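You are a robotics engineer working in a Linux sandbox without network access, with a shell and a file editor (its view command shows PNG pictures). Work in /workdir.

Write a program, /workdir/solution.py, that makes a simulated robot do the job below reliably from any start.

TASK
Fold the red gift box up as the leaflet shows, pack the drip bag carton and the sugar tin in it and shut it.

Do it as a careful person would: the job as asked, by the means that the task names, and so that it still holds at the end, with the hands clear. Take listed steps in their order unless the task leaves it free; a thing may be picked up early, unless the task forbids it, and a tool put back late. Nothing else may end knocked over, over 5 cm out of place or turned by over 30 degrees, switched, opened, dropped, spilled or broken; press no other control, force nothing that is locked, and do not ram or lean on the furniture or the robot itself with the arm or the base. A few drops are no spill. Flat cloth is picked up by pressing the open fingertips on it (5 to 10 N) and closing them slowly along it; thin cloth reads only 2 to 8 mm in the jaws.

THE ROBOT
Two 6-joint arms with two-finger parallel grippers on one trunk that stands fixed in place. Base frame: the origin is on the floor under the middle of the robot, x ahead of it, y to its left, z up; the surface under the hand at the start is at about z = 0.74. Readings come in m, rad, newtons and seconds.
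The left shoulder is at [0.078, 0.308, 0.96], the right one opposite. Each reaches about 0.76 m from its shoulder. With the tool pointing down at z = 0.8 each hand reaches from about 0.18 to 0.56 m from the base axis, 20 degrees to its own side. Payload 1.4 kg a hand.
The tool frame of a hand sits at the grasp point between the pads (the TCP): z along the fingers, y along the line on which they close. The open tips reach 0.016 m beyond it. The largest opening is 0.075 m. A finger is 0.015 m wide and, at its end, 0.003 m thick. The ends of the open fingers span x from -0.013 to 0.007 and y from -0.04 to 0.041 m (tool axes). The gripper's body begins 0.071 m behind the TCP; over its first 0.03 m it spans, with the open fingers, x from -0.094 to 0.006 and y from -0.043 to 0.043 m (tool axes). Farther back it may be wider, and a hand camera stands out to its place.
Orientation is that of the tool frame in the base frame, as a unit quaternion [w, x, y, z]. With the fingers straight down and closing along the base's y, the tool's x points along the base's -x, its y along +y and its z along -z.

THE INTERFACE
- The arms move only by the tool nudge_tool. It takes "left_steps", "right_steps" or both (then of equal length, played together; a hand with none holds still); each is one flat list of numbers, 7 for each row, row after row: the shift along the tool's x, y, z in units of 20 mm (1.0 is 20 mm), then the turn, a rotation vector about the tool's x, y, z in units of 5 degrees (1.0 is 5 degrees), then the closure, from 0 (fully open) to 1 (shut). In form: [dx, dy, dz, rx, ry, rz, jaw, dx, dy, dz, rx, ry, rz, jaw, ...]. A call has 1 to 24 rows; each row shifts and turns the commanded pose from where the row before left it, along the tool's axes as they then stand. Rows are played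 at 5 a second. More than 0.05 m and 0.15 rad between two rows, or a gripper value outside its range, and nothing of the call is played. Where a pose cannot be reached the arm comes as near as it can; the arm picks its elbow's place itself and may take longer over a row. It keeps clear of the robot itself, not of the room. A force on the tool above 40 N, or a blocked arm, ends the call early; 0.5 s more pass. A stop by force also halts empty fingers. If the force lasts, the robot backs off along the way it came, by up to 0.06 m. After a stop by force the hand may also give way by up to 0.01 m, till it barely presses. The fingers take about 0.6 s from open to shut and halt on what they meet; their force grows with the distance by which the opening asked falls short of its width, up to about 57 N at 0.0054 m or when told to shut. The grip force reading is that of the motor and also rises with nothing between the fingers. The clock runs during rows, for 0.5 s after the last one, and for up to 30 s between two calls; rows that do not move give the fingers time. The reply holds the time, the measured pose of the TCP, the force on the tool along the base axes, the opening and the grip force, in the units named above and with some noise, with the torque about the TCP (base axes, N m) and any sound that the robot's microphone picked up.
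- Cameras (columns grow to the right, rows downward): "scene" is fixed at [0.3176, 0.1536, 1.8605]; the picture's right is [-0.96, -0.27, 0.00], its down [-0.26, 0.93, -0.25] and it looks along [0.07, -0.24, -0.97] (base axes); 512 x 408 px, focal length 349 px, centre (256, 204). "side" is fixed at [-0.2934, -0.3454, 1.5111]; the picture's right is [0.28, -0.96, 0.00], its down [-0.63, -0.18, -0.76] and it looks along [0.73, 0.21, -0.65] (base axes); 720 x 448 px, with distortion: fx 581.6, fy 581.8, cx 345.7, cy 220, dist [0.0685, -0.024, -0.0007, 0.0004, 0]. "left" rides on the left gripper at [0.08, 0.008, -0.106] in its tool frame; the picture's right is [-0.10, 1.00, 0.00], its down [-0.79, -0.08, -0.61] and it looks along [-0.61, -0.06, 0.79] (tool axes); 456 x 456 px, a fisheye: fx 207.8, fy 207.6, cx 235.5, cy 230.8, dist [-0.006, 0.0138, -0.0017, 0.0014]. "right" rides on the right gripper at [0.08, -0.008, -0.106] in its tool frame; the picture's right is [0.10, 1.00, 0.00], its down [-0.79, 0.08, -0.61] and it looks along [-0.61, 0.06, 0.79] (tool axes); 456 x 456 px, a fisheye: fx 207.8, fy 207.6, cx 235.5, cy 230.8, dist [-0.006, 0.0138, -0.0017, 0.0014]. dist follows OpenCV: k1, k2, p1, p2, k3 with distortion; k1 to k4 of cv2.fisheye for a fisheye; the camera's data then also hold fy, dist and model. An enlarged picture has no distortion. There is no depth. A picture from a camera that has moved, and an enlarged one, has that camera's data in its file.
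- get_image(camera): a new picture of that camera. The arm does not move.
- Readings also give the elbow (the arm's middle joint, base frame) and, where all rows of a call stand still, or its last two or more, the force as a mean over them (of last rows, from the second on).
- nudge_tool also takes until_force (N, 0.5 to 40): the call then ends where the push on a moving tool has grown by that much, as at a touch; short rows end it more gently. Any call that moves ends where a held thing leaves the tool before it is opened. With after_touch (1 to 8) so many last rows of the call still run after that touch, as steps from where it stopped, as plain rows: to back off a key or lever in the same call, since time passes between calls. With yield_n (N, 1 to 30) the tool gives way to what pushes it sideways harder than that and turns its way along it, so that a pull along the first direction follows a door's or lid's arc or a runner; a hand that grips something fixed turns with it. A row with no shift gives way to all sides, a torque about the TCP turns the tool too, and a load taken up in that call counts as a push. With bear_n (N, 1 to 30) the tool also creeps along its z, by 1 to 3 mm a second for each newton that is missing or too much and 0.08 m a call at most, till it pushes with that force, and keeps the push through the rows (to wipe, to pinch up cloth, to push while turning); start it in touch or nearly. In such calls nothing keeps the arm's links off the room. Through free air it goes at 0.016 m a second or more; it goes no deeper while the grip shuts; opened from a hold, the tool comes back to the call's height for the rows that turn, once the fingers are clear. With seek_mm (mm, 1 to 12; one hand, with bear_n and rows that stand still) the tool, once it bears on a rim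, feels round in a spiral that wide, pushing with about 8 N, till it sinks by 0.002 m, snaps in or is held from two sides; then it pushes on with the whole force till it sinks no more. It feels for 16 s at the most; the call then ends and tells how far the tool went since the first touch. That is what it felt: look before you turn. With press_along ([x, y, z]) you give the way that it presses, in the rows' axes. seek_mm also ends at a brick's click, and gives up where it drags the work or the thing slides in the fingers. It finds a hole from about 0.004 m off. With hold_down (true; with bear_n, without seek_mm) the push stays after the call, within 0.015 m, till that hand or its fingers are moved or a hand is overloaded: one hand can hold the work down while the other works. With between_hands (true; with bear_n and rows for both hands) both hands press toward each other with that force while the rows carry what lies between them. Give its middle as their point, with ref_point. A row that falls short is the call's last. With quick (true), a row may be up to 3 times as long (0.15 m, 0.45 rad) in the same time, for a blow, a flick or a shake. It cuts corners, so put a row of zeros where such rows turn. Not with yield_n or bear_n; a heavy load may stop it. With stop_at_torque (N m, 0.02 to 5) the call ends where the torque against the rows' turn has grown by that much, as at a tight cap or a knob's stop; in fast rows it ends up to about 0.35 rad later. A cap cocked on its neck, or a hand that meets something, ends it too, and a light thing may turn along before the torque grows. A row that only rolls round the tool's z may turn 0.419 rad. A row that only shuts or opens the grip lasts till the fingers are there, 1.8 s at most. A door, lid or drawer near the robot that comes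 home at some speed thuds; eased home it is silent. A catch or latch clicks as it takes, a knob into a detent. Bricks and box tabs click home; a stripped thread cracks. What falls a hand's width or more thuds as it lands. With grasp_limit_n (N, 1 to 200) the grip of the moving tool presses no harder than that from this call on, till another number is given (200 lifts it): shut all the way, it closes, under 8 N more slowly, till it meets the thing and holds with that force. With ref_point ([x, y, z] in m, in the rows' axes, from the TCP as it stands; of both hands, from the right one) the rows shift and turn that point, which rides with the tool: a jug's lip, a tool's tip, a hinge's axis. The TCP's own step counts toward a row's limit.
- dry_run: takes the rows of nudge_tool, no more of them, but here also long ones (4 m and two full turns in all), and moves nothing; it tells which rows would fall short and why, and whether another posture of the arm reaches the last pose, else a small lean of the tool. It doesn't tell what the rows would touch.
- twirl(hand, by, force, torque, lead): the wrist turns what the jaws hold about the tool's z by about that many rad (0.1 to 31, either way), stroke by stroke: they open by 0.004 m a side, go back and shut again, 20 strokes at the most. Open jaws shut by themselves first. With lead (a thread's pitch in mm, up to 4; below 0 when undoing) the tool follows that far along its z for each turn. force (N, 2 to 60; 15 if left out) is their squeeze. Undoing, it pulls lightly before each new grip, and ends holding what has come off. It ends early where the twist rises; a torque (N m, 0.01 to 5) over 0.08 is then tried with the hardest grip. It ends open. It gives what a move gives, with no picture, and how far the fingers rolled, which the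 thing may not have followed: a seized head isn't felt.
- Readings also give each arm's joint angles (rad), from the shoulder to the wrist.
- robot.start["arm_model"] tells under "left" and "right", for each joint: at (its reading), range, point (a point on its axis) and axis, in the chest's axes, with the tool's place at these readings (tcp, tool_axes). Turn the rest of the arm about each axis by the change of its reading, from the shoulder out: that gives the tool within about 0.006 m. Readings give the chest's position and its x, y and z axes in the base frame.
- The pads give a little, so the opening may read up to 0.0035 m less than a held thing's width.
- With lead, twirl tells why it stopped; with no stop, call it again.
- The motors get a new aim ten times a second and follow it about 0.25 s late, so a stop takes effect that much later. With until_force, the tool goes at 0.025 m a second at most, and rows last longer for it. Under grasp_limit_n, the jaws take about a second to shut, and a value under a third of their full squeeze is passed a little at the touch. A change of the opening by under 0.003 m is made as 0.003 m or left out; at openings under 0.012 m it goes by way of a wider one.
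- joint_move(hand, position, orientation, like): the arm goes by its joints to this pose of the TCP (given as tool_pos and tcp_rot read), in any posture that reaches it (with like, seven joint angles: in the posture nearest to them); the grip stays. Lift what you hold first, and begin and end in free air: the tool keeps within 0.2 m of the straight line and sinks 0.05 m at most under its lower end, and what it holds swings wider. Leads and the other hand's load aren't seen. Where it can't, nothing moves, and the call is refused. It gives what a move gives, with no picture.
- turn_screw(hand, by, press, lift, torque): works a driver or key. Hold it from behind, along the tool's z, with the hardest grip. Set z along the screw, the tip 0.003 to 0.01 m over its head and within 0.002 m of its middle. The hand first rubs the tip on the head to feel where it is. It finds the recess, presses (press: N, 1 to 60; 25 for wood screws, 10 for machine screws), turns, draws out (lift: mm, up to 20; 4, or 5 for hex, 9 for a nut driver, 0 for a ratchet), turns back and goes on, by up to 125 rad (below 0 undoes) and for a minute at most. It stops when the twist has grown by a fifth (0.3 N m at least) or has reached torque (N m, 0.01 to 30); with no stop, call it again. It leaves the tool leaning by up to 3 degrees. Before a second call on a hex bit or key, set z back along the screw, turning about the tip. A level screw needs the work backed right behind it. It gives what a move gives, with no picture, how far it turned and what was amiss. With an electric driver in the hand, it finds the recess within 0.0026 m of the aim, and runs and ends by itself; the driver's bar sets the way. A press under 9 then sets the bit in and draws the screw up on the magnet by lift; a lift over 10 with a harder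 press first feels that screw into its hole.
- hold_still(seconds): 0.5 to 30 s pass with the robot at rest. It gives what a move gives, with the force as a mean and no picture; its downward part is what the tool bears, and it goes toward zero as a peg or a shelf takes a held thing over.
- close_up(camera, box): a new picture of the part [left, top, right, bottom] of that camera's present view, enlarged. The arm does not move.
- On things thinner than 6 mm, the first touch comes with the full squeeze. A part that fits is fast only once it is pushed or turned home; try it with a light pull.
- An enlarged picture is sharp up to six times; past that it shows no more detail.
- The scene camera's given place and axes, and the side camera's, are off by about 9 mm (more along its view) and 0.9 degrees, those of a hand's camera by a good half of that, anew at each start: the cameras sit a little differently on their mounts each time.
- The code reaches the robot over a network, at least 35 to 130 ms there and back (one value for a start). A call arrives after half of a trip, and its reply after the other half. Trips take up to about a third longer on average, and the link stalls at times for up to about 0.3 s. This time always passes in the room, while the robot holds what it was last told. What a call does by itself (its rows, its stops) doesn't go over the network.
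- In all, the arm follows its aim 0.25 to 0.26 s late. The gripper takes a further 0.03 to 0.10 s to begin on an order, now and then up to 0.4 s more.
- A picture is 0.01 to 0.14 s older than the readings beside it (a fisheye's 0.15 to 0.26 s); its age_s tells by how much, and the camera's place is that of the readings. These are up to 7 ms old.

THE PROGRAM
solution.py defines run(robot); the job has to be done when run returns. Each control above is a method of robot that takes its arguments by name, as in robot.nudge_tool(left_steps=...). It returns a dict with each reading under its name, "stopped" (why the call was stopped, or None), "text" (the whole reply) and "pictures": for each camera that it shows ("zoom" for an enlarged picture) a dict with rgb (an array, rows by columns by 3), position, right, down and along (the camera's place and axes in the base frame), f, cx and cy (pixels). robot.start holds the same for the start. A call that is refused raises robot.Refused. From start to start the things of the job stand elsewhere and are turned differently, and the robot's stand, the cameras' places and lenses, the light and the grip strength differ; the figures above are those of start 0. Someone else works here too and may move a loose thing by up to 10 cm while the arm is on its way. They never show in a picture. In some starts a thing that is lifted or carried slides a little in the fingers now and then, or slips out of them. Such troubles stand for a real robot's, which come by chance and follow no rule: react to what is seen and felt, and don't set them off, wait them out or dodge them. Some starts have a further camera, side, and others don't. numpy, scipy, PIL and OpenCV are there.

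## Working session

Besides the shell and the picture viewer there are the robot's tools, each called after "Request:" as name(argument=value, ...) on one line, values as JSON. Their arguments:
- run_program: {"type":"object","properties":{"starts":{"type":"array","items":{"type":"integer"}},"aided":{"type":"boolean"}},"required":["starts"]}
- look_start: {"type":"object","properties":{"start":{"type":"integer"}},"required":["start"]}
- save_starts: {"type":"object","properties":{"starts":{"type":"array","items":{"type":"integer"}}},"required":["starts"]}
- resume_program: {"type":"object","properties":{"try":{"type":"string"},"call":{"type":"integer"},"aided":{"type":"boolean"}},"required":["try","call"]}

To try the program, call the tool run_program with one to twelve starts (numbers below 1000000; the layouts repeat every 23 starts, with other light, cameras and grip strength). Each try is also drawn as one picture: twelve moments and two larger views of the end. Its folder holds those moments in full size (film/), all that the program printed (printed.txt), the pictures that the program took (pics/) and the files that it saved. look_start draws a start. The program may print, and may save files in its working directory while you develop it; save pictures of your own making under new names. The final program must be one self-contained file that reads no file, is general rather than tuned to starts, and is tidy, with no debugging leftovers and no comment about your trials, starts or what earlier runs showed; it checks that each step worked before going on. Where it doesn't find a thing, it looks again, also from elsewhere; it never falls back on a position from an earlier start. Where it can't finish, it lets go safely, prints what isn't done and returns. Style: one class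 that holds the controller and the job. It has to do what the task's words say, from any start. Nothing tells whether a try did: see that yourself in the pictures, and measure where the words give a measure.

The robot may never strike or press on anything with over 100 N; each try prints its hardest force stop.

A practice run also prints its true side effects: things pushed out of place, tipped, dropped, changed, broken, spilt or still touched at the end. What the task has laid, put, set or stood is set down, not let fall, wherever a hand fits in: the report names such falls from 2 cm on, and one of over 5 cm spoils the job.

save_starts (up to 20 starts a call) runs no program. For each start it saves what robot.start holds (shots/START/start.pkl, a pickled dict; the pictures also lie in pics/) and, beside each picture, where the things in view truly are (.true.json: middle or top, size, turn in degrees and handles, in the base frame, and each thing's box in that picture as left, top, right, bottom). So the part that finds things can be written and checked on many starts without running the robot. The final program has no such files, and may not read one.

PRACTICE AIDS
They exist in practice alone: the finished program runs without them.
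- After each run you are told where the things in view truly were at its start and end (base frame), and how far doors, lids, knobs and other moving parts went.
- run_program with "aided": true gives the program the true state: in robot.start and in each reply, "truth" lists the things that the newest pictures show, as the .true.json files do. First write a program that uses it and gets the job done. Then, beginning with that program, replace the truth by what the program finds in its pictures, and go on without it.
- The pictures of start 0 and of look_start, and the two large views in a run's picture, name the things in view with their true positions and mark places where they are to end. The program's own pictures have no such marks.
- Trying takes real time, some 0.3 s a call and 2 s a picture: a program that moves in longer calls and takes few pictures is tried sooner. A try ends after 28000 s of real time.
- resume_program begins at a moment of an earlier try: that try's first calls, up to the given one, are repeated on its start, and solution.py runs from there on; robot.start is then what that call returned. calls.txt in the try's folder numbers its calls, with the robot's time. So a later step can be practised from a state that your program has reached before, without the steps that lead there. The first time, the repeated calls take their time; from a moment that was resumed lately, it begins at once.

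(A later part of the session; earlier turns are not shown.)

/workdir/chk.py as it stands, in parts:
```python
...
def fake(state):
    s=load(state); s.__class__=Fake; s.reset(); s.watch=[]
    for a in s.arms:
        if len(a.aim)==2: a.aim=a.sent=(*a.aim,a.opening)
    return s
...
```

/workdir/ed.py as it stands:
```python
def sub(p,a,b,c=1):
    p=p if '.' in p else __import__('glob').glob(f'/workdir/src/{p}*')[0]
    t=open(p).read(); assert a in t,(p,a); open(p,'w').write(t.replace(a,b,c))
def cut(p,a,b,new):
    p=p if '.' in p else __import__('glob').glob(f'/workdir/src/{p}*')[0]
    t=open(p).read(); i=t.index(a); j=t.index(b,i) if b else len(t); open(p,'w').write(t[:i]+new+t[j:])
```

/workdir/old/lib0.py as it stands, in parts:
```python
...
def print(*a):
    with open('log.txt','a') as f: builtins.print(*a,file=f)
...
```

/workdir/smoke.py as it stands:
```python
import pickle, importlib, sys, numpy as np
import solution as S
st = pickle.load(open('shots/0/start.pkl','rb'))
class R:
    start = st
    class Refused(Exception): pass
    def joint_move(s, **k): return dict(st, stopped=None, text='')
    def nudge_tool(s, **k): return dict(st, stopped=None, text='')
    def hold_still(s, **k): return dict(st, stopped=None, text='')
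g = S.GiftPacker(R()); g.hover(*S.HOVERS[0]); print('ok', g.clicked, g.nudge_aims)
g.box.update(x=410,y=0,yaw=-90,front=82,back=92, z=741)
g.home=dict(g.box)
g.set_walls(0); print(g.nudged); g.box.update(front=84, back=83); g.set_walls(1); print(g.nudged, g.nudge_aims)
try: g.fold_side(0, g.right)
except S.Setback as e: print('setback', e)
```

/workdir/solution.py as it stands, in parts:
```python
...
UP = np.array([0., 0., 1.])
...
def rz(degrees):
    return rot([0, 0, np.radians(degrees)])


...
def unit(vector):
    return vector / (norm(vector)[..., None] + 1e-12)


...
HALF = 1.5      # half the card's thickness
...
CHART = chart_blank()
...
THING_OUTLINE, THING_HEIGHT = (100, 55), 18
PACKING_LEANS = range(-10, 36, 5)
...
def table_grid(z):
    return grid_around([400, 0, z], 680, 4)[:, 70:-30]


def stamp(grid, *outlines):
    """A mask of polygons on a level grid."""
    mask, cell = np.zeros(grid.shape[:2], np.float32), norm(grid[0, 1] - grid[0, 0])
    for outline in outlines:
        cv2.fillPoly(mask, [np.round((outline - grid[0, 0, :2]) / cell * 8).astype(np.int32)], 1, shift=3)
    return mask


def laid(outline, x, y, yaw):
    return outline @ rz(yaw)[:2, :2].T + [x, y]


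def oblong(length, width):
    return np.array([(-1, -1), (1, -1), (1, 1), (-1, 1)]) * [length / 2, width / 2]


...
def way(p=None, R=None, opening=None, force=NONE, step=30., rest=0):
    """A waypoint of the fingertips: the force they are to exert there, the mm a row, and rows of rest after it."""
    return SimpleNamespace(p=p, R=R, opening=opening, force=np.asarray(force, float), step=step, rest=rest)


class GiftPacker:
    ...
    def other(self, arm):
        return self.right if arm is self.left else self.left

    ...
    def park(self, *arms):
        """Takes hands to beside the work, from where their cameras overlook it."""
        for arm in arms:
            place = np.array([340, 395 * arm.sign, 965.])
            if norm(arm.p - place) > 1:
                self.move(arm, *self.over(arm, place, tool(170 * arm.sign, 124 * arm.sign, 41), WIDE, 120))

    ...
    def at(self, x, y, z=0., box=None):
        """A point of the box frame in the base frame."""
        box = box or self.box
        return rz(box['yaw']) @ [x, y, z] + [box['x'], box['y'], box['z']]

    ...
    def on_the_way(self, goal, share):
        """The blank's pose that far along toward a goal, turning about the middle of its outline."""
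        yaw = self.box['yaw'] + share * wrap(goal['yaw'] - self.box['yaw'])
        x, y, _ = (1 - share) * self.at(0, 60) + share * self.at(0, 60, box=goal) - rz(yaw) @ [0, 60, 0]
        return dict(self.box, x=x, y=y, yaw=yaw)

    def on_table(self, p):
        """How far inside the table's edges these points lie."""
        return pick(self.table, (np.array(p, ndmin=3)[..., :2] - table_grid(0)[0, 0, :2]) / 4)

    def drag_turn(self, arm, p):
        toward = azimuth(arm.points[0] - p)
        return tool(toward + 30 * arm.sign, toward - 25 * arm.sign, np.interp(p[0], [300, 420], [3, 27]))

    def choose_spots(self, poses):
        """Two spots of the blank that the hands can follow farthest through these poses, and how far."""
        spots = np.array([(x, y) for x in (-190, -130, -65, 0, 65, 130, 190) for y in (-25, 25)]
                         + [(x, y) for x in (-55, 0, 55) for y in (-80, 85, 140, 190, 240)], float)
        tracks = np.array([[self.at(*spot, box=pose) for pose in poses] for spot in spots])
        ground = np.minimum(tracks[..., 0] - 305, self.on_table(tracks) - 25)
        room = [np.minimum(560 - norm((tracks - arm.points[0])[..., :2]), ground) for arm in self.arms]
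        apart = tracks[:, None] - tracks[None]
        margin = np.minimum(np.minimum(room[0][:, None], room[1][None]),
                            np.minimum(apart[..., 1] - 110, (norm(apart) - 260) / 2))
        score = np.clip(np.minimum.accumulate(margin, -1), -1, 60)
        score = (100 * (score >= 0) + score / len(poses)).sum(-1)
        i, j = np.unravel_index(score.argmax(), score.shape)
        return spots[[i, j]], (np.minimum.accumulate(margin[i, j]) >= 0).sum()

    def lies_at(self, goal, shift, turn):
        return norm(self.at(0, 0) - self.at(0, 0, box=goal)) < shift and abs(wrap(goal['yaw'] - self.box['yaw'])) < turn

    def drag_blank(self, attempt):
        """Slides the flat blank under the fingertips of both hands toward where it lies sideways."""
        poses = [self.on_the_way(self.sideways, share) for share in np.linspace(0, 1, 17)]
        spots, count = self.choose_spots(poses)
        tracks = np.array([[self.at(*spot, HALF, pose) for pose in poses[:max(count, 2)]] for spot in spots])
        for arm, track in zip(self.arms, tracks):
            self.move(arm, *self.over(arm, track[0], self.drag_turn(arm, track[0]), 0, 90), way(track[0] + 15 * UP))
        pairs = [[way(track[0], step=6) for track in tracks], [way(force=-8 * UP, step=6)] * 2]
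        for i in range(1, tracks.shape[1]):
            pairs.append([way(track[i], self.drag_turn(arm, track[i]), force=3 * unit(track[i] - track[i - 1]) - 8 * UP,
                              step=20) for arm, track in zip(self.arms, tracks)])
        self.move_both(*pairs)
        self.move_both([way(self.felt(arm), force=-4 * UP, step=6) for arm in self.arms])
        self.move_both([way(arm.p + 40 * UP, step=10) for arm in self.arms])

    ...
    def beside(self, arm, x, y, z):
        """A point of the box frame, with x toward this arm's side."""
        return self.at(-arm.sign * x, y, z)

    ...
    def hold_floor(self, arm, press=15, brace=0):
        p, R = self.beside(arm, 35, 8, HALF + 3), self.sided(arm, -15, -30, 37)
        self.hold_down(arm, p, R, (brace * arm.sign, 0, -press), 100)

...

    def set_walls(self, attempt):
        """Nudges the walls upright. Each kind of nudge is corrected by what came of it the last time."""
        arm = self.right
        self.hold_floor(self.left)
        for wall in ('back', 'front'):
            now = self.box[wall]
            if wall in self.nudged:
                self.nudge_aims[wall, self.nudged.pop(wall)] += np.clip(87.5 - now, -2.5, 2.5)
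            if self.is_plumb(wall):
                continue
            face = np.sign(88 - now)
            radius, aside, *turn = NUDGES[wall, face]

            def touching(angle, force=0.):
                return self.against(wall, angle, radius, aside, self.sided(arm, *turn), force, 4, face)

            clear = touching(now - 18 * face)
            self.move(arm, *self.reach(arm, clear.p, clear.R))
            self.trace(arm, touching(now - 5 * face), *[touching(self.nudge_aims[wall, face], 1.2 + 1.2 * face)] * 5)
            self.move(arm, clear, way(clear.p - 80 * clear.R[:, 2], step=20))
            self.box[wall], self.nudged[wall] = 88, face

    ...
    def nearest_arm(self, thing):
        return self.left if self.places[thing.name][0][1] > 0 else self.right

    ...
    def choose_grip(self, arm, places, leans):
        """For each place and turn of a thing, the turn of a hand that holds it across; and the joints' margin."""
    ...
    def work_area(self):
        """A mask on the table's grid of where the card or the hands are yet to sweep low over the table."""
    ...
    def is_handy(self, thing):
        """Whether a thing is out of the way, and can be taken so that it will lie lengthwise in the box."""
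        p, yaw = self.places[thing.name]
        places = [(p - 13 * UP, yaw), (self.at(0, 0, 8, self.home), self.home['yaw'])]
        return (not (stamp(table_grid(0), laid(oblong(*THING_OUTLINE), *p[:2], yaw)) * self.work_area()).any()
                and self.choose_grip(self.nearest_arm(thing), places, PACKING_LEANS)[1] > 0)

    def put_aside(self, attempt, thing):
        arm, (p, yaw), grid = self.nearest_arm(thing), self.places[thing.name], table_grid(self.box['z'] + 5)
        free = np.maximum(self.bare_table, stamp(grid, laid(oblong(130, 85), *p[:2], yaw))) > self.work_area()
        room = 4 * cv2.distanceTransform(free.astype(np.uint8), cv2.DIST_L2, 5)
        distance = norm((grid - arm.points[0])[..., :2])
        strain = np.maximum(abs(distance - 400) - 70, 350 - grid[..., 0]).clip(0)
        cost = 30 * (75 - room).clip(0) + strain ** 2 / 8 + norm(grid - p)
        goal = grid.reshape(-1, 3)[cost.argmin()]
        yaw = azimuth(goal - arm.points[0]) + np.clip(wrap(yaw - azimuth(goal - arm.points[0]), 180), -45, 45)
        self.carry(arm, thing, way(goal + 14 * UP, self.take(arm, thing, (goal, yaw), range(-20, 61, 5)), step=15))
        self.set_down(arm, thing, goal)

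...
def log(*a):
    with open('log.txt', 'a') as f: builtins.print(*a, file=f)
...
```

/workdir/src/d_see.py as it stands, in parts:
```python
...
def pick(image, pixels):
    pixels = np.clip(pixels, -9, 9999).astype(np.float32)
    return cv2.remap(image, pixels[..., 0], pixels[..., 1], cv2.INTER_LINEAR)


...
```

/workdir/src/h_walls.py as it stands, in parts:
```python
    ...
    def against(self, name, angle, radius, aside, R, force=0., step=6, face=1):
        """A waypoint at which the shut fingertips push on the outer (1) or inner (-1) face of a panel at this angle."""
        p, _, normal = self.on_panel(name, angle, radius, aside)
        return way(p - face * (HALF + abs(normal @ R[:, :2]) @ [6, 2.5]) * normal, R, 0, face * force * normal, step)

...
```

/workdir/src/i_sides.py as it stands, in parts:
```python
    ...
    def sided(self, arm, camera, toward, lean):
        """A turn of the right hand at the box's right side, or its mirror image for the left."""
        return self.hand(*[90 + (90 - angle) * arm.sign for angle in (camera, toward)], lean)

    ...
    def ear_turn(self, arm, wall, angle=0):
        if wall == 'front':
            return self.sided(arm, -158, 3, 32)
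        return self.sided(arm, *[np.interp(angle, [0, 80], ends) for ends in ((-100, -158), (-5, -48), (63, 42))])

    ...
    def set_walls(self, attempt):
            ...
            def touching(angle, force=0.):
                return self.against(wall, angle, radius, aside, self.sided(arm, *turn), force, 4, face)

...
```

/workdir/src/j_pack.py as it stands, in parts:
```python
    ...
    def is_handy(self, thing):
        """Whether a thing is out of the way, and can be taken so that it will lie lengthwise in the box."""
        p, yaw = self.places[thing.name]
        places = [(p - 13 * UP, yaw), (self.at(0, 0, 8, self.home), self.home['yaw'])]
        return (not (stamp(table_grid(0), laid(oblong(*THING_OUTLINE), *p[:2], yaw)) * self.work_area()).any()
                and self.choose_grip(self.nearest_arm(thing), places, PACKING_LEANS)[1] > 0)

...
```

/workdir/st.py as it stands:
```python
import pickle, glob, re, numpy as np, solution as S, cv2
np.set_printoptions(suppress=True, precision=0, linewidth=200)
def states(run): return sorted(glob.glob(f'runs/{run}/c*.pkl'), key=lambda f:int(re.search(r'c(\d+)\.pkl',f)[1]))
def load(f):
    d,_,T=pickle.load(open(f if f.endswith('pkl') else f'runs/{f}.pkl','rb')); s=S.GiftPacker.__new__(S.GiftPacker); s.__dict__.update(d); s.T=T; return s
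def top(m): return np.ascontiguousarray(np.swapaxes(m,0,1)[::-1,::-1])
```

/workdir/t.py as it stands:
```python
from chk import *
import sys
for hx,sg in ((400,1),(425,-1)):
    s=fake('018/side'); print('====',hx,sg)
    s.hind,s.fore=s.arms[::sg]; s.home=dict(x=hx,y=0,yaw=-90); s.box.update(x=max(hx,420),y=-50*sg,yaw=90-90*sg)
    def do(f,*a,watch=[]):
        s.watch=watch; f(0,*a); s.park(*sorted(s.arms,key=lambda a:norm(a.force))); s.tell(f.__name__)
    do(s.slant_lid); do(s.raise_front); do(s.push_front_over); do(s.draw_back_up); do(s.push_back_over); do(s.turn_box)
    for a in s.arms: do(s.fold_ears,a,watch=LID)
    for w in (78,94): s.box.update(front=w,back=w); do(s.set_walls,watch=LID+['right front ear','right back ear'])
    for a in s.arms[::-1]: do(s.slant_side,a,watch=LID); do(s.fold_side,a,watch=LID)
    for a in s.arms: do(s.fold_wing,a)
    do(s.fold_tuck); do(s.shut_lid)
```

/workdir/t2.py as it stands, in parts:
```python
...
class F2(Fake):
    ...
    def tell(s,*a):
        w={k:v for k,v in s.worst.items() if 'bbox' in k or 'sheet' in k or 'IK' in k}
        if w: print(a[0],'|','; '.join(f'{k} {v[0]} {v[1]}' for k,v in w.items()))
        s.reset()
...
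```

```bash
cd /workdir
cat > t3.py <<'E'
from st import *
import sys
done=set(); out=[]
for r in sorted(glob.glob('runs/0[789]*'))[::-1]:
    try: L=open(r+'/log.txt').read()
    except: continue
    m=re.search(r'\[(\d+)\][^\n]*\n>> drag_blank \n',L); n=int(r.split('start')[1])%23
    if not m or n in done: continue
    done.add(n); s=load(f'{r}/c{m[1]}.pkl'); cs=[]
    for k in range(12):
        if s.lies_at(s.sideways,15,6): break
        poses=[s.on_the_way(s.sideways,x) for x in np.linspace(0,1,17)]; sp,c=s.choose_spots(poses); cs.append(int(c))
        s.box=s.on_the_way(poses[max(c,2)-1],.8)
    out.append((n,cs))
print(*sorted(out))
E
./mk; python t3.py
python - <<'E'
from ed import *
cut('g_','        spots = np.array([(x, y) for x in (-190','        room = [np.minimum','''        spots = np.array([(x, y, HALF) for x in (-195, -165, -130, -65, 0, 65, 130, 165, 195) for y in (-30, 0, 30)]
                         + [(x, y, HALF) for x in (-55, 0, 55) for y in (-90, -65, 85, 140, 190, 220, 250)]
                         + [(x, y, HALF) for x in (-110, 110) for y in (-80, 80, 180)])
        tracks = np.array([[self.at(*spot, box=pose) for pose in poses] for spot in spots])
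        headings = unit(tracks[:, 1] - tracks[:, 0]) @ rz(self.box['yaw'])
        on_card = cv2.dilate((CHART >= 0).astype(np.float32), np.ones((5, 5)))
        card_ahead = pick(on_card, (spots[:, None] + np.arange(90)[:, None] * headings[:, None])[..., :2] + 300)
        ground = np.minimum(np.minimum(tracks[..., 0] - 305, self.on_table(tracks) - 25),
                            card_ahead.cumprod(1).sum(1, keepdims=True) - 40)
''')
sub('g_','self.at(*spot, HALF, pose) for pose in poses[:max','self.at(*spot, pose) for pose in poses[:max')
sub('g_','self.at(*spot, box=pose)','self.at(*spot, pose)')
sub('g_','''through these poses, and how far."""''','''through these poses, and how far.

        Fingertips slip ahead a little, so there has to be card in front of them.
        """''')
sub('g_','way(force=-8 * UP, step=6)','way(force=-12 * UP, step=6)')
sub('g_','''            pairs.append([way(track[i], self.drag_turn(arm, track[i]), force=3 * unit(track[i] - track[i - 1]) - 8 * UP,
                              step=20) for arm, track in zip(self.arms, tracks)])''','''            pairs.append([way(track[i], self.drag_turn(arm, track[i]), 0, 5 * unit(track[i] - track[i - 1]) - 12 * UP, 20)
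                          for arm, track in zip(self.arms, tracks)])''')
E
./mk; python t3.py; sed -n '/^def pick/,/^$/p' src/d_see.py; awk 'length>120' solution.py
```

```text
(0, [14, 17]) (1, [17, 17]) (2, [17, 17]) (3, [17]) (4, [17, 17]) (5, [17, 17]) (6, [17, 17]) (7, [17, 17]) (8, [8, 17, 17]) (9, [17, 17]) (10, [17]) (11, [17, 17]) (12, [17, 17]) (13, [17, 17]) (14, [6, 17, 17]) (15, [17, 17]) (16, [14, 17, 17]) (17, [11, 17, 17]) (18, [17, 17]) (19, [10, 17, 17]) (20, [17, 17]) (21, [13, 17]) (22, [13, 17, 17])
(0, [17, 17]) (1, [17, 17]) (2, [17, 17]) (3, [17]) (4, [17, 17]) (5, [17, 17]) (6, [17, 17]) (7, [17, 17]) (8, [13, 17]) (9, [17, 17]) (10, [17]) (11, [17, 17]) (12, [17, 17]) (13, [17, 17]) (14, [15, 17]) (15, [17, 17]) (16, [17, 17]) (17, [15, 17]) (18, [17, 17]) (19, [16, 17]) (20, [17, 17]) (21, [17, 17]) (22, [15, 17])
def pick(image, pixels):
    pixels = np.clip(pixels, -9, 9999).astype(np.float32)
    return cv2.remap(image, pixels[..., 0], pixels[..., 1], cv2.INTER_LINEAR)

            pairs.append([way(track[i], self.drag_turn(arm, track[i]), 0, 5 * unit(track[i] - track[i - 1]) - 12 * UP, 20)
```

```bash
cd /workdir && python - <<'E'
from ed import *
sub('g_','''            pairs.append([way(track[i], self.drag_turn(arm, track[i]), 0, 5 * unit(track[i] - track[i - 1]) - 12 * UP, 20)
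                          for arm, track in zip(self.arms, tracks)])''','''            pairs.append([way(p, self.drag_turn(arm, p), force=5 * unit(p - last) - 12 * UP, step=20)
                          for arm, last, p in zip(self.arms, tracks[:, i - 1], tracks[:, i])])''')
sub('i_','((-100, -158), (-5, -48), (63, 42))','((-113, -158), (-20, -48), (63, 42))')
E
grep -h -B3 -A3 "STOPPED" runs/094_start131/log.txt runs/094_start125/log.txt runs/094_start132/log.txt runs/092_start95/log.txt| cut -c1-150; python - <<'E'
from st import *
for r in sorted(glob.glob('runs/094*')):
    L=open(r+'/log.txt').read(); fs=states(r[5:]); names=re.findall(r'>> (\w+)',L); o=[]
    for i,n in enumerate(names):
        if n=='set_walls' or names[i-1]=='set_walls':
            s=load(fs[i]); o.append('%.0f/%.0f'%(s.T['back']['now'],s.T['front']['now']))
    print(r[-3:],*o,end=' | ')
E
```

```text
[450]  dbox [-1  0  0 -1  0] front=88 LI=10 LT=4
>> fold_side 
[459]   dwell dbox [-1  0 -1 -1  0] LFE=89 LI=36 LO=88 LT=98
   STOPPED 463 stopped in row 2 (right hand): the force on the tool passed its limit at 40 N (the readings are from after the stop); the commanded pos
[476]  dbox [-1  0 -1  0  0] LI=108 LO=90 LT=70
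>> fold_side 1
[483]   dwell  LI=56 LO=89 LT=98
--
[430]   dwell  LI=50 LO=5 LT=16
[439]  dbox [-1  0  0  0  0] LI=27 LO=0 LT=4
>> fold_side 
   STOPPED 447 stopped in row 6 (left hand): the held thing left the tool; the commanded pose is now the measured one
[451]   dwell dbox [1 0 0 0 0] LFE=89 LI=127 LO=87 LT=12
   STOPPED 452 stopped in row 8 (left hand): the held thing left the tool; the commanded pose is now the measured one
[496]  dbox [0 1 0 0 0] LI=80 LO=51 LT=34
>> fold_side 1
[503]   dwell  LI=72 LO=87 LT=74
--
[438]  dbox [-1  0  0 -1  0] LI=10 LT=4
>> fold_side 
[447]   dwell  LBE=94 LFE=91 LI=33 LO=90 LT=99
   STOPPED 449 stopped in row 1 (left hand): the held thing left the tool; the commanded pose is now the measured one
   HEARD 455 heard: click, click
[478]  dbox [0 0 0 0 0] back=89 front=89 LBE=90 LFE=90 LI=86 LO=90 LT=94
>> put_in 
--
   spot suga right [-1. 10. -0.]
   spot suga right [-1. 10. -0.]
   spot suga right [ 1.  8. -0.]
   STOPPED 96 stopped in row 10 (right hand): the held thing left the tool; the commanded pose is now the measured one
   IK MISS 101 (11, 'left', [270.0, 450.0, 1000.0], [-0.5, 0.09, 1.6, 1.41, 1.58, -0.5])
   IK MISS 103 (11, 'left', [270.0, 450.0, 1000.0], [-0.5, 0.09, 1.6, 1.41, 1.58, -0.5])
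   spot suga None [ 3.  8. -0.]
--
>> fold_side 
[411]   dwell dbox [2 3 0 0 0] RFE=92 RI=29 RO=89 RT=98
   HEARD 416 heard: click, click
   STOPPED 419 stopped in row 1 (left hand): the force on the tool passed its limit at 40 N (the readings are from after the stop); the commanded pose
[432]  dbox [1 1 0 0 0] back=88 RFE=90 RI=99 RT=80
>> fold_side 1
[439]   dwell  RI=86 RT=95
116 | 120 78/79 92/88 88/88 | 125 76/78 91/87 88/87 | 126 76/80 86/88 | 127 78/79 92/88 88/88 | 130 77/77 77/77 77/77 92/87 88/87 | 131 78/82 92/91 89/87 | 132 77/80 92/91 88/88 | 134 79/79 92/88 88/88 | 135 79/80 91/88 | 137 78/78 92/88 89/88 | t92 79/78 92/88 88/88 | 
```

```bash
cd /workdir && python - <<'E'
from ed import *
sub('i_','''        """Nudges the walls upright. Each kind of nudge is corrected by what came of it the last time."""
        arm = self.right
        self.hold_floor(self.left)
''','''        """Nudges the walls upright. Each kind of nudge is corrected by what came of it the last time."""
        arm = max(self.arms, key=self.elbow_room)
        self.hold_floor(self.other(arm))
''')
sub('i_','''    def set_walls(self''','''    def elbow_room(self, arm):
        """How much bare table there is behind the box on an arm's side."""
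        return (self.bare_table * stamp(table_grid(0), laid(oblong(300, 200), *self.beside(arm, 330, 270, 0)))).sum()

    def set_walls(self''')
sub('i_','''        return (self.bare_table * stamp(table_grid(0), laid(oblong(300, 200), *self.beside(arm, 330, 270, 0)))).sum()
''','''        return (self.bare_table * stamp(table_grid(0), oblong(300, 200) + self.beside(arm, 330, 270, 0)[:2])).sum()
''')
cut('j_','        return (not (stamp(table_grid(0), laid(oblong(*THING_OUTLINE)','    def put_aside','''        covered = stamp(table_grid(0), laid(oblong(*THING_OUTLINE), *p[:2], yaw))
        in_the_way = not self.latched and (covered * self.work_area()).sum() > covered.sum() / 25
        return not in_the_way and self.choose_grip(self.nearest_arm(thing), places, PACKING_LEANS)[1] > 0

''')
E
./mk; awk 'length>120' solution.py; python t2.py | cut -c1-260; python t.py | cut -c1-230 | grep -v "^fold_wing\|^fold_tuck\|^shut\|^push\|^raise\|^draw\|^slant"
cat > t4.py <<'E'
from chk import *
import re
done=set(); rooms=[]
for r in sorted(glob.glob('runs/0[789]*'))[::-1]:
    try: L=open(r+'/log.txt').read()
    except: continue
    m=re.search(r'\[(\d+)\][^\n]*\n>> drag_blank \n',L); n=int(r.split('start')[1])%23
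    if not m or n in done: continue
    done.add(n); s=fake(f'{r[5:]}/c{m[1]}')
    for k in range(12):
        if s.lies_at(s.sideways,15,6): break
        poses=[s.on_the_way(s.sideways,x) for x in np.linspace(0,1,17)]; sp,c=s.choose_spots(poses); s.drag_blank(0); s.park(*s.arms)
        s.box=s.on_the_way(poses[max(c,2)-1],.8)
    s.worst={k:v for k,v in s.worst.items() if not ('IK' in k and v[0]>-14) and v[0]<15}
    s.tell(n); s.box.update(s.home); rooms.append(max(s.arms,key=s.elbow_room).name[0])
print(*rooms)
E
python t4.py | cut -c1-220
```

```text
push_back_over | r bbox0 0 j5[0, 290, 90][ 551. -452.  892.]; r bbox15 4 j5[0, 301, 120][ 560. -445.  945.]
fold_ears | r bbox15 8 j5[182, 88, 85][ 578. -374.  922.]; r bbox0 12 j5[182, 88, 85][ 571. -389.  934.]
set_walls | l bbox4 3 j5[0, 91, 69][665. 157. 892.]
fold_wing | r bbox15 7 j5[185, 58, 159][ 574. -391.  976.]; r bbox0 8 j5[185, 58, 159][ 571. -397.  995.]
shut_lid | l bbox4 5 j5[-39, 85, 84][664. 157. 942.]
==== 400 1
turn_box | l plate 16 cam[-65, -55, 83]
l l l l l l l l l l l l r l l l l l l l l l lTraceback (most recent call last):
  File "/workdir/t.py", line 10, in <module>
    for w in (78,94): s.box.update(front=w,back=w); do(s.set_walls,watch=LID+['right front ear','right back ear'])
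                                                    ~~^^^^^^^^^^^^^^^^^^^^^^^^^^^^^^^^^^^^^^^^^^^^^^^^^^^^^^^^^^^^
  File "/workdir/t.py", line 7, in do
    s.watch=watch; f(0,*a); s.park(*sorted(s.arms,key=lambda a:norm(a.force))); s.tell(f.__name__)
                   ~^^^^^^
  File "<string>", line 1287, in set_walls
  File "<string>", line 1283, in elbow_room
AttributeError: 'Fake' object has no attribute 'bare_table'
```

```bash
cd /workdir && sed -i "s#018/side#094_start130/c226#" t.py && python t.py | cut -c1-230; ./mk - < main.tmp; python - <<'E'
from st import *
for f in states('094_start130')[:2]+states('094_start130')[-12:-11]:
    s=load(f); print(s.is_handy(S.TIN),end=' ')
E
```

```text
==== 400 1
raise_front | r table 7 f1-1[-20, -75, 34]
push_back_over | l hands 21 f0-1/f0+1[0, 7, 24]
turn_box | l plate 16 cam[-65, -55, 83]
set_walls | l hits left wing -25 plate[-4, 74, 87]; l hits lid -52 f0+1[0, 56, 90]; l hits tuck -26 plate[-2, 65, 88]; l hands 0 f0+1/f2-1[13, 3, 96]
set_walls | l hands 0 f0-1/plate[-6, -19, 118]; l hits lid -27 plate[45, -29, 44]
fold_side | r hands 21 j5/j5[90, -8, 22]
fold_side | l hands 25 j5/j5[-90, -8, 22]
==== 425 -1
raise_front | l table 7 f1+1[20, -75, 34]
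push_back_over | r hands 21 f0+1/f0-1[0, 7, 24]
turn_box | r plate 21 cam[65, -55, 83]
set_walls | l hits left wing -25 plate[-5, 76, 87]; l hits lid -52 f1+1[-1, 59, 89]; l hits tuck -26 plate[-3, 67, 88]; l hands 0 f0-1/f2-1[11, 11, 95]
set_walls | l hands 0 f0-1/plate[-6, -21, 118]; l hits lid -27 plate[45, -29, 44]
fold_wing | r IK -3 [110, 129, 206] q[0.1, 1.1, 0.4, 1.4, 0.6, -0.5]
shut_lid | l IK -3 [-58, 86, 150] q[0.2, 1.3, 0.4, 1.4, 0.7, -0.1]
False True True 
```

```bash
cd /workdir && python - <<'E'
from ed import *
sub('i_','return self.against(wall, angle, radius, aside, self.sided(arm, *turn), force, 4, face)','return self.against(wall, angle, radius, -arm.sign * aside, self.sided(arm, *turn), force, 4, face)')
E
python t.py | grep "set_walls\|ears" | cut -c1-200; python t2.py | grep set_walls; ./mk - < main.tmp; python smoke.py 2>&1 | head -1
```

```text
set_walls | l hits lid -17 f0-1[-45, 48, 50]
set_walls | l IK -11 [-169, 92, 85] q[-0.0, 1.5, 0.4, 1.5, 0.6, -0.0]
set_walls | l hits lid -17 f0-1[-45, 48, 50]
ok False {('back', 1): 85, ('back', -1): 89, ('front', 1): 85, ('front', -1): 89}
```

Request:
run_program(starts=[116,130,138,140,141,142,144,146,151,152,156,159], aided=true)

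```text
start 116: the program ran to its end; ended at 1532 s after 605 calls; force stops 0; side effects: none; picture: runs/097_start116/film.png
truly, at the start (base frame, m): red gift box middle [0.446, -0.007, 0.737], turned -59.0 degrees; drip bag carton middle [0.507, 0.315, 0.745], turned -146.0 degrees; red gift box inside top [0.45, -0.005, 0.739], turned -59.0 degrees; sugar tin middle [0.461, -0.354, 0.745], turned -160.0 degrees; red gift box left front ear middle [0.317, 0.048, 0.737], turned to -0.0 degrees (shut 90.0, open 0.0); red gift box left inner wall middle [0.348, 0.154, 0.737], turned to 0.0 degrees (shut 90.0, open 0.0); red gift box left wall top middle [0.365, 0.127, 0.737], turned to 0.0 degrees (shut 90.0, open 0.0); red gift box left outer wall middle [0.382, 0.098, 0.737], turned to -0.0 degrees (shut 90.0, open 0.0); red gift box front wall middle [0.375, -0.05, 0.737], turned to 0.0 degrees (shut 90.0, open 0.0); red gift box left back ear middle [0.457, 0.133, 0.737], turned to 0.0 degrees (shut 90.0, open 0.0); red gift box back wall middle [0.518, 0.037, 0.737], turned to -0.0 degrees (shut 90.0, open 0.0); red gift box left lid wing middle [0.534, 0.168, 0.737], turned to 0.0 degrees (shut 90.0, open 0.0); red gift box right front ear middle [0.435, -0.146, 0.737], turned to -0.0 degrees (shut 90.0, open 0.0); red gift box right outer wall middle [0.51, -0.112, 0.737], turned to -0.0 degrees (shut 90.0, open 0.0); red gift box lid middle [0.588, 0.079, 0.737], turned to -0.0 degrees (shut 90.0, open 0.0)
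truly, at the end (base frame, m): red gift box middle [0.421, 0.005, 0.737], turned -83.0 degrees; drip bag carton middle [0.42, 0.004, 0.748], turned 97.0 degrees; red gift box inside top [0.425, 0.006, 0.739], turned -83.0 degrees; sugar tin middle [0.42, 0.006, 0.766], turned -83.0 degrees; red gift box left wall top middle [0.41, 0.095, 0.796], turned to 93.6 degrees (shut 90.0, open 0.0); red gift box right wall top middle [0.431, -0.084, 0.796], turned to 93.6 degrees (shut 90.0, open 0.0); red gift box right front ear middle [0.401, -0.088, 0.766], turned to 89.5 degrees (shut 90.0, open 0.0); red gift box left outer wall middle [0.41, 0.098, 0.767], turned to 89.5 degrees (shut 90.0, open 0.0); red gift box right outer wall middle [0.432, -0.088, 0.767], turned to 89.5 degrees (shut 90.0, open 0.0); red gift box left front ear middle [0.38, 0.091, 0.766], turned to 89.5 degrees (shut 90.0, open 0.0); red gift box left inner wall middle [0.411, 0.091, 0.767], turned to 85.7 degrees (shut 90.0, open 0.0); red gift box right inner wall middle [0.431, -0.08, 0.767], turned to 85.7 degrees (shut 90.0, open 0.0); red gift box right lid wing middle [0.431, -0.076, 0.772], turned to 91.3 degrees (shut 90.0, open 0.0); red gift box left lid wing middle [0.412, 0.086, 0.772], turned to 92.5 degrees (shut 90.0, open 0.0); red gift box left back ear middle [0.44, 0.098, 0.765], turned to 89.5 degrees (shut 90.0, open 0.0); red gift box right back ear middle [0.461, -0.081, 0.765], turned to 89.5 degrees (shut 90.0, open 0.0)
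truly, parts that move: red gift box left front ear turns from 90 (shut) to 0 (open) degrees: -0 at the start, -27.9 to 154.7 on the way, 89.5 at the end; red gift box left inner wall turns from 90 (shut) to 0 (open) degrees: 0 at the start, 0 to 106.6 on the way, 85.7 at the end; red gift box left wall top turns from 90 (shut) to 0 (open) degrees: 0 at the start, 0 to 94.9 on the way, 93.6 at the end; red gift box left outer wall turns from 90 (shut) to 0 (open) degrees: -0 at the start, -0.2 to 90.4 on the way, 89.5 at the end; red gift box front wall turns from 90 (shut) to 0 (open) degrees: 0 at the start, 0 to 146.9 on the way, 89.2 at the end; red gift box left back ear turns from 90 (shut) to 0 (open) degrees: 0 at the start, -75.4 to 151.8 on the way, 89.5 at the end; red gift box back wall turns from 90 (shut) to 0 (open) degrees: -0 at the start, -0.2 to 160.1 on the way, 91.2 at the end; red gift box left lid wing turns from 90 (shut) to 0 (open) degrees: 0 at the start, 0 to 158.1 on the way, 92.5 at the end
The box is folded, packed and shut.

start 130: the program ran to its end; ended at 1556 s after 606 calls; force stops 0; side effects: none; picture: runs/097_start130/film.png
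truly, at the start (base frame, m): red gift box middle [0.315, -0.066, 0.743], turned -125.0 degrees; drip bag carton middle [0.386, 0.316, 0.751], turned 177.0 degrees; red gift box inside top [0.318, -0.068, 0.745], turned -125.0 degrees; sugar tin middle [0.406, -0.397, 0.751], turned -25.0 degrees; red gift box left front ear middle [0.314, 0.075, 0.743], turned to -0.0 degrees (shut 90.0, open 0.0); red gift box left outer wall middle [0.386, 0.035, 0.743], turned to -0.0 degrees (shut 90.0, open 0.0); red gift box left wall top middle [0.405, 0.061, 0.743], turned to 0.0 degrees (shut 90.0, open 0.0); red gift box left inner wall middle [0.424, 0.088, 0.743], turned to 0.0 degrees (shut 90.0, open 0.0); red gift box front wall middle [0.247, -0.017, 0.743], turned to 0.0 degrees (shut 90.0, open 0.0); red gift box left back ear middle [0.448, -0.021, 0.743], turned to 0.0 degrees (shut 90.0, open 0.0); red gift box back wall middle [0.383, -0.114, 0.743], turned to -0.0 degrees (shut 90.0, open 0.0); red gift box right front ear middle [0.182, -0.111, 0.743], turned to -0.0 degrees (shut 90.0, open 0.0); red gift box left lid wing middle [0.51, -0.077, 0.743], turned to 0.0 degrees (shut 90.0, open 0.0); red gift box right outer wall middle [0.244, -0.166, 0.743], turned to -0.0 degrees (shut 90.0, open 0.0); red gift box lid middle [0.45, -0.162, 0.743], turned to -0.0 degrees (shut 90.0, open 0.0); red gift box right inner wall middle [0.206, -0.219, 0.743], turned to 0.0 degrees (shut 90.0, open 0.0)
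truly, at the end (base frame, m): red gift box middle [0.412, -0.003, 0.743], turned -91.0 degrees; drip bag carton middle [0.408, -0.013, 0.754], turned 89.0 degrees; red gift box inside top [0.416, -0.003, 0.745], turned -91.0 degrees; sugar tin middle [0.412, -0.007, 0.772], turned 88.0 degrees; leaflet middle [0.668, -0.386, 0.874], turned -107.0 degrees; red gift box right wall top middle [0.41, -0.093, 0.802], turned to 93.6 degrees (shut 90.0, open 0.0); red gift box left wall top middle [0.414, 0.087, 0.802], turned to 93.3 degrees (shut 90.0, open 0.0); red gift box left front ear middle [0.383, 0.088, 0.772], turned to 89.5 degrees (shut 90.0, open 0.0); red gift box right front ear middle [0.379, -0.092, 0.772], turned to 89.5 degrees (shut 90.0, open 0.0); red gift box right outer wall middle [0.41, -0.096, 0.773], turned to 89.5 degrees (shut 90.0, open 0.0); red gift box left outer wall middle [0.414, 0.091, 0.773], turned to 89.5 degrees (shut 90.0, open 0.0); red gift box left inner wall middle [0.414, 0.083, 0.773], turned to 86.0 degrees (shut 90.0, open 0.0); red gift box right inner wall middle [0.41, -0.089, 0.773], turned to 85.7 degrees (shut 90.0, open 0.0); red gift box left lid wing middle [0.414, 0.078, 0.778], turned to 92.7 degrees (shut 90.0, open 0.0); red gift box right lid wing middle [0.411, -0.084, 0.778], turned to 92.9 degrees (shut 90.0, open 0.0); red gift box right back ear middle [0.439, -0.094, 0.771], turned to 89.5 degrees (shut 90.0, open 0.0)
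truly, parts that move: red gift box left front ear turns from 90 (shut) to 0 (open) degrees: -0 at the start, -27.9 to 157 on the way, 89.5 at the end; red gift box left outer wall turns from 90 (shut) to 0 (open) degrees: -0 at the start, -0.1 to 90.4 on the way, 89.5 at the end; red gift box left wall top turns from 90 (shut) to 0 (open) degrees: 0 at the start, 0 to 98.2 on the way, 93.3 at the end; red gift box left inner wall turns from 90 (shut) to 0 (open) degrees: 0 at the start, 0 to 109.5 on the way, 86 at the end; red gift box front wall turns from 90 (shut) to 0 (open) degrees: 0 at the start, 0 to 146.8 on the way, 89.2 at the end; red gift box left back ear turns from 90 (shut) to 0 (open) degrees: 0 at the start, -72.4 to 154 on the way, 89.5 at the end; red gift box back wall turns from 90 (shut) to 0 (open) degrees: -0 at the start, -0.2 to 159.3 on the way, 91.2 at the end; red gift box right front ear turns from 90 (shut) to 0 (open) degrees: -0 at the start, -27.9 to 161.1 on the way, 89.5 at the end
The box is folded, packed and shut.

start 138: the program ran to its end; ended at 1623 s after 627 calls; force stops 1, the hardest at 40 N; side effects: none; picture: runs/097_start138/film.png
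truly, at the start (base frame, m): red gift box middle [0.478, -0.076, 0.737], turned -97.0 degrees; drip bag carton middle [0.609, 0.228, 0.745], turned 20.0 degrees; red gift box inside top [0.482, -0.077, 0.739], turned -97.0 degrees; sugar tin middle [0.293, -0.398, 0.745], turned -60.0 degrees; red gift box right front ear middle [0.382, -0.179, 0.737], turned to -0.0 degrees (shut 90.0, open 0.0); red gift box right inner wall middle [0.454, -0.263, 0.737], turned to 0.0 degrees (shut 90.0, open 0.0); red gift box right wall top middle [0.458, -0.231, 0.737], turned to 0.0 degrees (shut 90.0, open 0.0); red gift box right outer wall middle [0.462, -0.198, 0.737], turned to -0.0 degrees (shut 90.0, open 0.0); red gift box front wall middle [0.396, -0.066, 0.737], turned to 0.0 degrees (shut 90.0, open 0.0); red gift box right back ear middle [0.545, -0.2, 0.737], turned to 0.0 degrees (shut 90.0, open 0.0); red gift box back wall middle [0.561, -0.087, 0.737], turned to -0.0 degrees (shut 90.0, open 0.0); red gift box left front ear middle [0.411, 0.047, 0.737], turned to -0.0 degrees (shut 90.0, open 0.0); red gift box right lid wing middle [0.629, -0.2, 0.737], turned to 0.0 degrees (shut 90.0, open 0.0); red gift box left inner wall middle [0.502, 0.11, 0.737], turned to 0.0 degrees (shut 90.0, open 0.0); red gift box left outer wall middle [0.494, 0.046, 0.737], turned to -0.0 degrees (shut 90.0, open 0.0)
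truly, at the end (base frame, m): red gift box middle [0.432, -0.007, 0.737], turned -87.0 degrees; drip bag carton middle [0.431, -0.008, 0.748], turned -88.0 degrees; red gift box inside top [0.436, -0.007, 0.739], turned -87.0 degrees; sugar tin middle [0.428, -0.002, 0.766], turned 93.0 degrees; leaflet middle [0.64, -0.488, 0.868], turned -119.0 degrees; red gift box right wall top middle [0.438, -0.097, 0.796], turned to 93.6 degrees (shut 90.0, open 0.0); red gift box right front ear middle [0.407, -0.099, 0.766], turned to 89.5 degrees (shut 90.0, open 0.0); red gift box right outer wall middle [0.438, -0.101, 0.767], turned to 89.5 degrees (shut 90.0, open 0.0); red gift box left wall top middle [0.427, 0.083, 0.796], turned to 93.7 degrees (shut 90.0, open 0.0); red gift box right inner wall middle [0.437, -0.094, 0.767], turned to 85.7 degrees (shut 90.0, open 0.0); red gift box right lid wing middle [0.438, -0.089, 0.772], turned to 91.8 degrees (shut 90.0, open 0.0); red gift box right back ear middle [0.467, -0.096, 0.765], turned to 89.5 degrees (shut 90.0, open 0.0); red gift box left front ear middle [0.397, 0.081, 0.766], turned to 89.5 degrees (shut 90.0, open 0.0); red gift box left outer wall middle [0.427, 0.086, 0.767], turned to 89.5 degrees (shut 90.0, open 0.0); red gift box left inner wall middle [0.428, 0.079, 0.767], turned to 85.6 degrees (shut 90.0, open 0.0); red gift box left lid wing middle [0.429, 0.074, 0.772], turned to 92.7 degrees (shut 90.0, open 0.0)
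truly, parts that move: red gift box right front ear turns from 90 (shut) to 0 (open) degrees: -0 at the start, -27.9 to 157.1 on the way, 89.5 at the end; red gift box right inner wall turns from 90 (shut) to 0 (open) degrees: 0 at the start, 0 to 107.9 on the way, 85.7 at the end; red gift box right wall top turns from 90 (shut) to 0 (open) degrees: 0 at the start, 0 to 98.3 on the way, 93.6 at the end; red gift box right outer wall turns from 90 (shut) to 0 (open) degrees: -0 at the start, -0.2 to 90.4 on the way, 89.5 at the end; red gift box front wall turns from 90 (shut) to 0 (open) degrees: 0 at the start, 0 to 146.7 on the way, 89.2 at the end; red gift box right back ear turns from 90 (shut) to 0 (open) degrees: 0 at the start, -73.2 to 151.2 on the way, 89.5 at the end; red gift box back wall turns from 90 (shut) to 0 (open) degrees: -0 at the start, -0.2 to 159.5 on the way, 91.2 at the end; red gift box left front ear turns from 90 (shut) to 0 (open) degrees: -0 at the start, -27.9 to 155.3 on the way, 89.5 at the end
folding the left side: stopped in row 2 (right hand): the force on the tool passed its limit at 40 N (the readings are from after the stop); the commanded pose is now the measured one
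The box is folded, packed and shut.

start 140: the program ran to its end; ended at 1649 s after 656 calls; force stops 0; side effects: none; picture: runs/097_start140/film.png
truly, at the start (base frame, m): red gift box middle [0.315, 0.004, 0.745], turned -73.0 degrees; drip bag carton middle [0.353, 0.331, 0.752], turned -40.0 degrees; red gift box inside top [0.318, 0.005, 0.746], turned -73.0 degrees; sugar tin middle [0.501, -0.225, 0.752], turned -54.0 degrees; red gift box left wall top middle [0.268, 0.153, 0.745], turned to 0.0 degrees (shut 90.0, open 0.0); red gift box left outer wall middle [0.278, 0.121, 0.745], turned to -0.0 degrees (shut 90.0, open 0.0); red gift box left inner wall middle [0.258, 0.183, 0.745], turned to 0.0 degrees (shut 90.0, open 0.0); red gift box left back ear middle [0.359, 0.137, 0.745], turned to 0.0 degrees (shut 90.0, open 0.0); red gift box left front ear middle [0.202, 0.088, 0.745], turned to -0.0 degrees (shut 90.0, open 0.0); red gift box left lid wing middle [0.442, 0.152, 0.745], turned to 0.0 degrees (shut 90.0, open 0.0); red gift box back wall middle [0.394, 0.029, 0.745], turned to -0.0 degrees (shut 90.0, open 0.0); red gift box front wall middle [0.235, -0.021, 0.745], turned to 0.0 degrees (shut 90.0, open 0.0); red gift box lid middle [0.472, 0.053, 0.745], turned to -0.0 degrees (shut 90.0, open 0.0); red gift box tuck flap middle [0.547, 0.077, 0.745], turned to -0.0 degrees (shut 90.0, open 0.0); red gift box right back ear middle [0.427, -0.08, 0.745], turned to 0.0 degrees (shut 90.0, open 0.0); red gift box right outer wall middle [0.351, -0.113, 0.745], turned to -0.0 degrees (shut 90.0, open 0.0)
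truly, at the end (base frame, m): red gift box middle [0.419, 0.003, 0.745], turned -83.0 degrees; drip bag carton middle [0.42, 0.0, 0.755], turned -83.0 degrees; red gift box inside top [0.423, 0.003, 0.746], turned -83.0 degrees; sugar tin middle [0.418, 0.008, 0.773], turned 97.0 degrees; red gift box right wall top middle [0.431, -0.087, 0.804], turned to 93.6 degrees (shut 90.0, open 0.0); red gift box left wall top middle [0.408, 0.092, 0.804], turned to 93.6 degrees (shut 90.0, open 0.0); red gift box right front ear middle [0.401, -0.091, 0.773], turned to 89.5 degrees (shut 90.0, open 0.0); red gift box right outer wall middle [0.431, -0.09, 0.775], turned to 89.5 degrees (shut 90.0, open 0.0); red gift box left outer wall middle [0.407, 0.095, 0.775], turned to 89.5 degrees (shut 90.0, open 0.0); red gift box right inner wall middle [0.431, -0.083, 0.774], turned to 85.7 degrees (shut 90.0, open 0.0); red gift box left front ear middle [0.377, 0.088, 0.773], turned to 89.5 degrees (shut 90.0, open 0.0); red gift box right lid wing middle [0.431, -0.076, 0.78], turned to 95.7 degrees (shut 90.0, open 0.0); red gift box left inner wall middle [0.408, 0.088, 0.774], turned to 85.7 degrees (shut 90.0, open 0.0); red gift box left back ear middle [0.437, 0.096, 0.773], turned to 89.5 degrees (shut 90.0, open 0.0); red gift box left lid wing middle [0.41, 0.083, 0.78], turned to 92.9 degrees (shut 90.0, open 0.0); red gift box right back ear middle [0.46, -0.083, 0.773], turned to 89.5 degrees (shut 90.0, open 0.0)
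truly, parts that move: red gift box left wall top turns from 90 (shut) to 0 (open) degrees: 0 at the start, 0 to 98.2 on the way, 93.6 at the end; red gift box left outer wall turns from 90 (shut) to 0 (open) degrees: -0 at the start, -0 to 90.5 on the way, 89.5 at the end; red gift box left inner wall turns from 90 (shut) to 0 (open) degrees: 0 at the start, 0 to 107.9 on the way, 85.7 at the end; red gift box left back ear turns from 90 (shut) to 0 (open) degrees: 0 at the start, -76.6 to 172 on the way, 89.5 at the end; red gift box left front ear turns from 90 (shut) to 0 (open) degrees: -0 at the start, -27.9 to 150.3 on the way, 89.5 at the end; red gift box left lid wing turns from 90 (shut) to 0 (open) degrees: 0 at the start, 0 to 158.8 on the way, 92.9 at the end; red gift box back wall turns from 90 (shut) to 0 (open) degrees: -0 at the start, -3.1 to 160.5 on the way, 91.2 at the end; red gift box front wall turns from 90 (shut) to 0 (open) degrees: 0 at the start, 0 to 146.8 on the way, 89.2 at the end
The box is folded, packed and shut.

start 141: the program ran to its end; ended at 1659 s after 636 calls; force stops 0; side effects: none; picture: runs/097_start141/film.png
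truly, at the start (base frame, m): red gift box middle [0.42, 0.067, 0.733], turned -150.0 degrees; drip bag carton middle [0.504, 0.302, 0.74], turned -64.0 degrees; red gift box inside top [0.422, 0.063, 0.734], turned -150.0 degrees; sugar tin middle [0.289, -0.351, 0.74], turned 56.0 degrees; red gift box right back ear middle [0.362, -0.061, 0.733], turned to 0.0 degrees (shut 90.0, open 0.0); red gift box right lid wing middle [0.412, -0.129, 0.733], turned to 0.0 degrees (shut 90.0, open 0.0); red gift box right inner wall middle [0.256, -0.026, 0.733], turned to 0.0 degrees (shut 90.0, open 0.0); red gift box right wall top middle [0.284, -0.01, 0.733], turned to 0.0 degrees (shut 90.0, open 0.0); red gift box right outer wall middle [0.313, 0.006, 0.733], turned to -0.0 degrees (shut 90.0, open 0.0); red gift box back wall middle [0.461, -0.006, 0.733], turned to -0.0 degrees (shut 90.0, open 0.0); red gift box lid middle [0.502, -0.077, 0.733], turned to -0.0 degrees (shut 90.0, open 0.0); red gift box right front ear middle [0.281, 0.082, 0.733], turned to -0.0 degrees (shut 90.0, open 0.0); red gift box tuck flap middle [0.54, -0.145, 0.733], turned to -0.0 degrees (shut 90.0, open 0.0); red gift box front wall middle [0.379, 0.139, 0.733], turned to 0.0 degrees (shut 90.0, open 0.0); red gift box left lid wing middle [0.592, -0.026, 0.733], turned to 0.0 degrees (shut 90.0, open 0.0); red gift box left back ear middle [0.559, 0.052, 0.733], turned to 0.0 degrees (shut 90.0, open 0.0)
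truly, at the end (base frame, m): red gift box middle [0.408, 0.0, 0.733], turned -90.0 degrees; drip bag carton middle [0.403, 0.002, 0.743], turned -90.0 degrees; red gift box inside top [0.412, 0.0, 0.734], turned -90.0 degrees; sugar tin middle [0.405, -0.005, 0.761], turned -90.0 degrees; red gift box right wall top middle [0.408, -0.091, 0.792], turned to 93.6 degrees (shut 90.0, open 0.0); red gift box left wall top middle [0.408, 0.09, 0.792], turned to 92.7 degrees (shut 90.0, open 0.0); red gift box right front ear middle [0.378, -0.09, 0.761], turned to 89.5 degrees (shut 90.0, open 0.0); red gift box right outer wall middle [0.408, -0.094, 0.763], turned to 89.5 degrees (shut 90.0, open 0.0); red gift box left front ear middle [0.378, 0.09, 0.761], turned to 89.5 degrees (shut 90.0, open 0.0); red gift box right inner wall middle [0.408, -0.087, 0.763], turned to 85.7 degrees (shut 90.0, open 0.0); red gift box right lid wing middle [0.409, -0.082, 0.768], turned to 91.0 degrees (shut 90.0, open 0.0); red gift box left outer wall middle [0.408, 0.093, 0.763], turned to 89.5 degrees (shut 90.0, open 0.0); red gift box right back ear middle [0.438, -0.091, 0.761], turned to 89.5 degrees (shut 90.0, open 0.0); red gift box left inner wall middle [0.408, 0.086, 0.763], turned to 86.6 degrees (shut 90.0, open 0.0); red gift box left lid wing middle [0.409, 0.081, 0.768], turned to 91.4 degrees (shut 90.0, open 0.0); red gift box left back ear middle [0.438, 0.09, 0.761], turned to 89.5 degrees (shut 90.0, open 0.0)
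truly, parts that move: red gift box right back ear turns from 90 (shut) to 0 (open) degrees: 0 at the start, -74.9 to 151.3 on the way, 89.5 at the end; red gift box right lid wing turns from 90 (shut) to 0 (open) degrees: 0 at the start, 0 to 156 on the way, 91 at the end; red gift box right inner wall turns from 90 (shut) to 0 (open) degrees: 0 at the start, 0 to 108.2 on the way, 85.7 at the end; red gift box right wall top turns from 90 (shut) to 0 (open) degrees: 0 at the start, 0 to 98.2 on the way, 93.6 at the end; red gift box right outer wall turns from 90 (shut) to 0 (open) degrees: -0 at the start, -0.1 to 90.4 on the way, 89.5 at the end; red gift box back wall turns from 90 (shut) to 0 (open) degrees: -0 at the start, -0.1 to 160 on the way, 91.1 at the end; red gift box lid turns from 90 (shut) to 0 (open) degrees: -0 at the start, -67.2 to 91.4 on the way, 91.4 at the end; red gift box right front ear turns from 90 (shut) to 0 (open) degrees: -0 at the start, -27.9 to 159.6 on the way, 89.5 at the end
The box is folded, packed and shut.

start 142: the program ran to its end; ended at 1675 s after 636 calls; force stops 0; side effects: none; picture: runs/097_start142/film.png
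truly, at the start (base frame, m): red gift box middle [0.344, 0.077, 0.746], turned -51.0 degrees; drip bag carton middle [0.375, 0.367, 0.753], turned -17.0 degrees; red gift box inside top [0.347, 0.08, 0.747], turned -51.0 degrees; sugar tin middle [0.5, -0.23, 0.753], turned -4.0 degrees; red gift box left outer wall middle [0.266, 0.172, 0.746], turned to -0.0 degrees (shut 90.0, open 0.0); red gift box left wall top middle [0.245, 0.198, 0.746], turned to 0.0 degrees (shut 90.0, open 0.0); red gift box left back ear middle [0.336, 0.217, 0.746], turned to 0.0 degrees (shut 90.0, open 0.0); red gift box left inner wall middle [0.225, 0.223, 0.746], turned to 0.0 degrees (shut 90.0, open 0.0); red gift box left front ear middle [0.209, 0.113, 0.746], turned to -0.0 degrees (shut 90.0, open 0.0); red gift box back wall middle [0.409, 0.13, 0.746], turned to -0.0 degrees (shut 90.0, open 0.0); red gift box front wall middle [0.28, 0.024, 0.746], turned to 0.0 degrees (shut 90.0, open 0.0); red gift box left lid wing middle [0.407, 0.262, 0.746], turned to 0.0 degrees (shut 90.0, open 0.0); red gift box lid middle [0.472, 0.182, 0.746], turned to -0.0 degrees (shut 90.0, open 0.0); red gift box right outer wall middle [0.422, -0.018, 0.746], turned to -0.0 degrees (shut 90.0, open 0.0); red gift box right back ear middle [0.48, 0.041, 0.746], turned to 0.0 degrees (shut 90.0, open 0.0); red gift box right front ear middle [0.353, -0.063, 0.746], turned to -0.0 degrees (shut 90.0, open 0.0)
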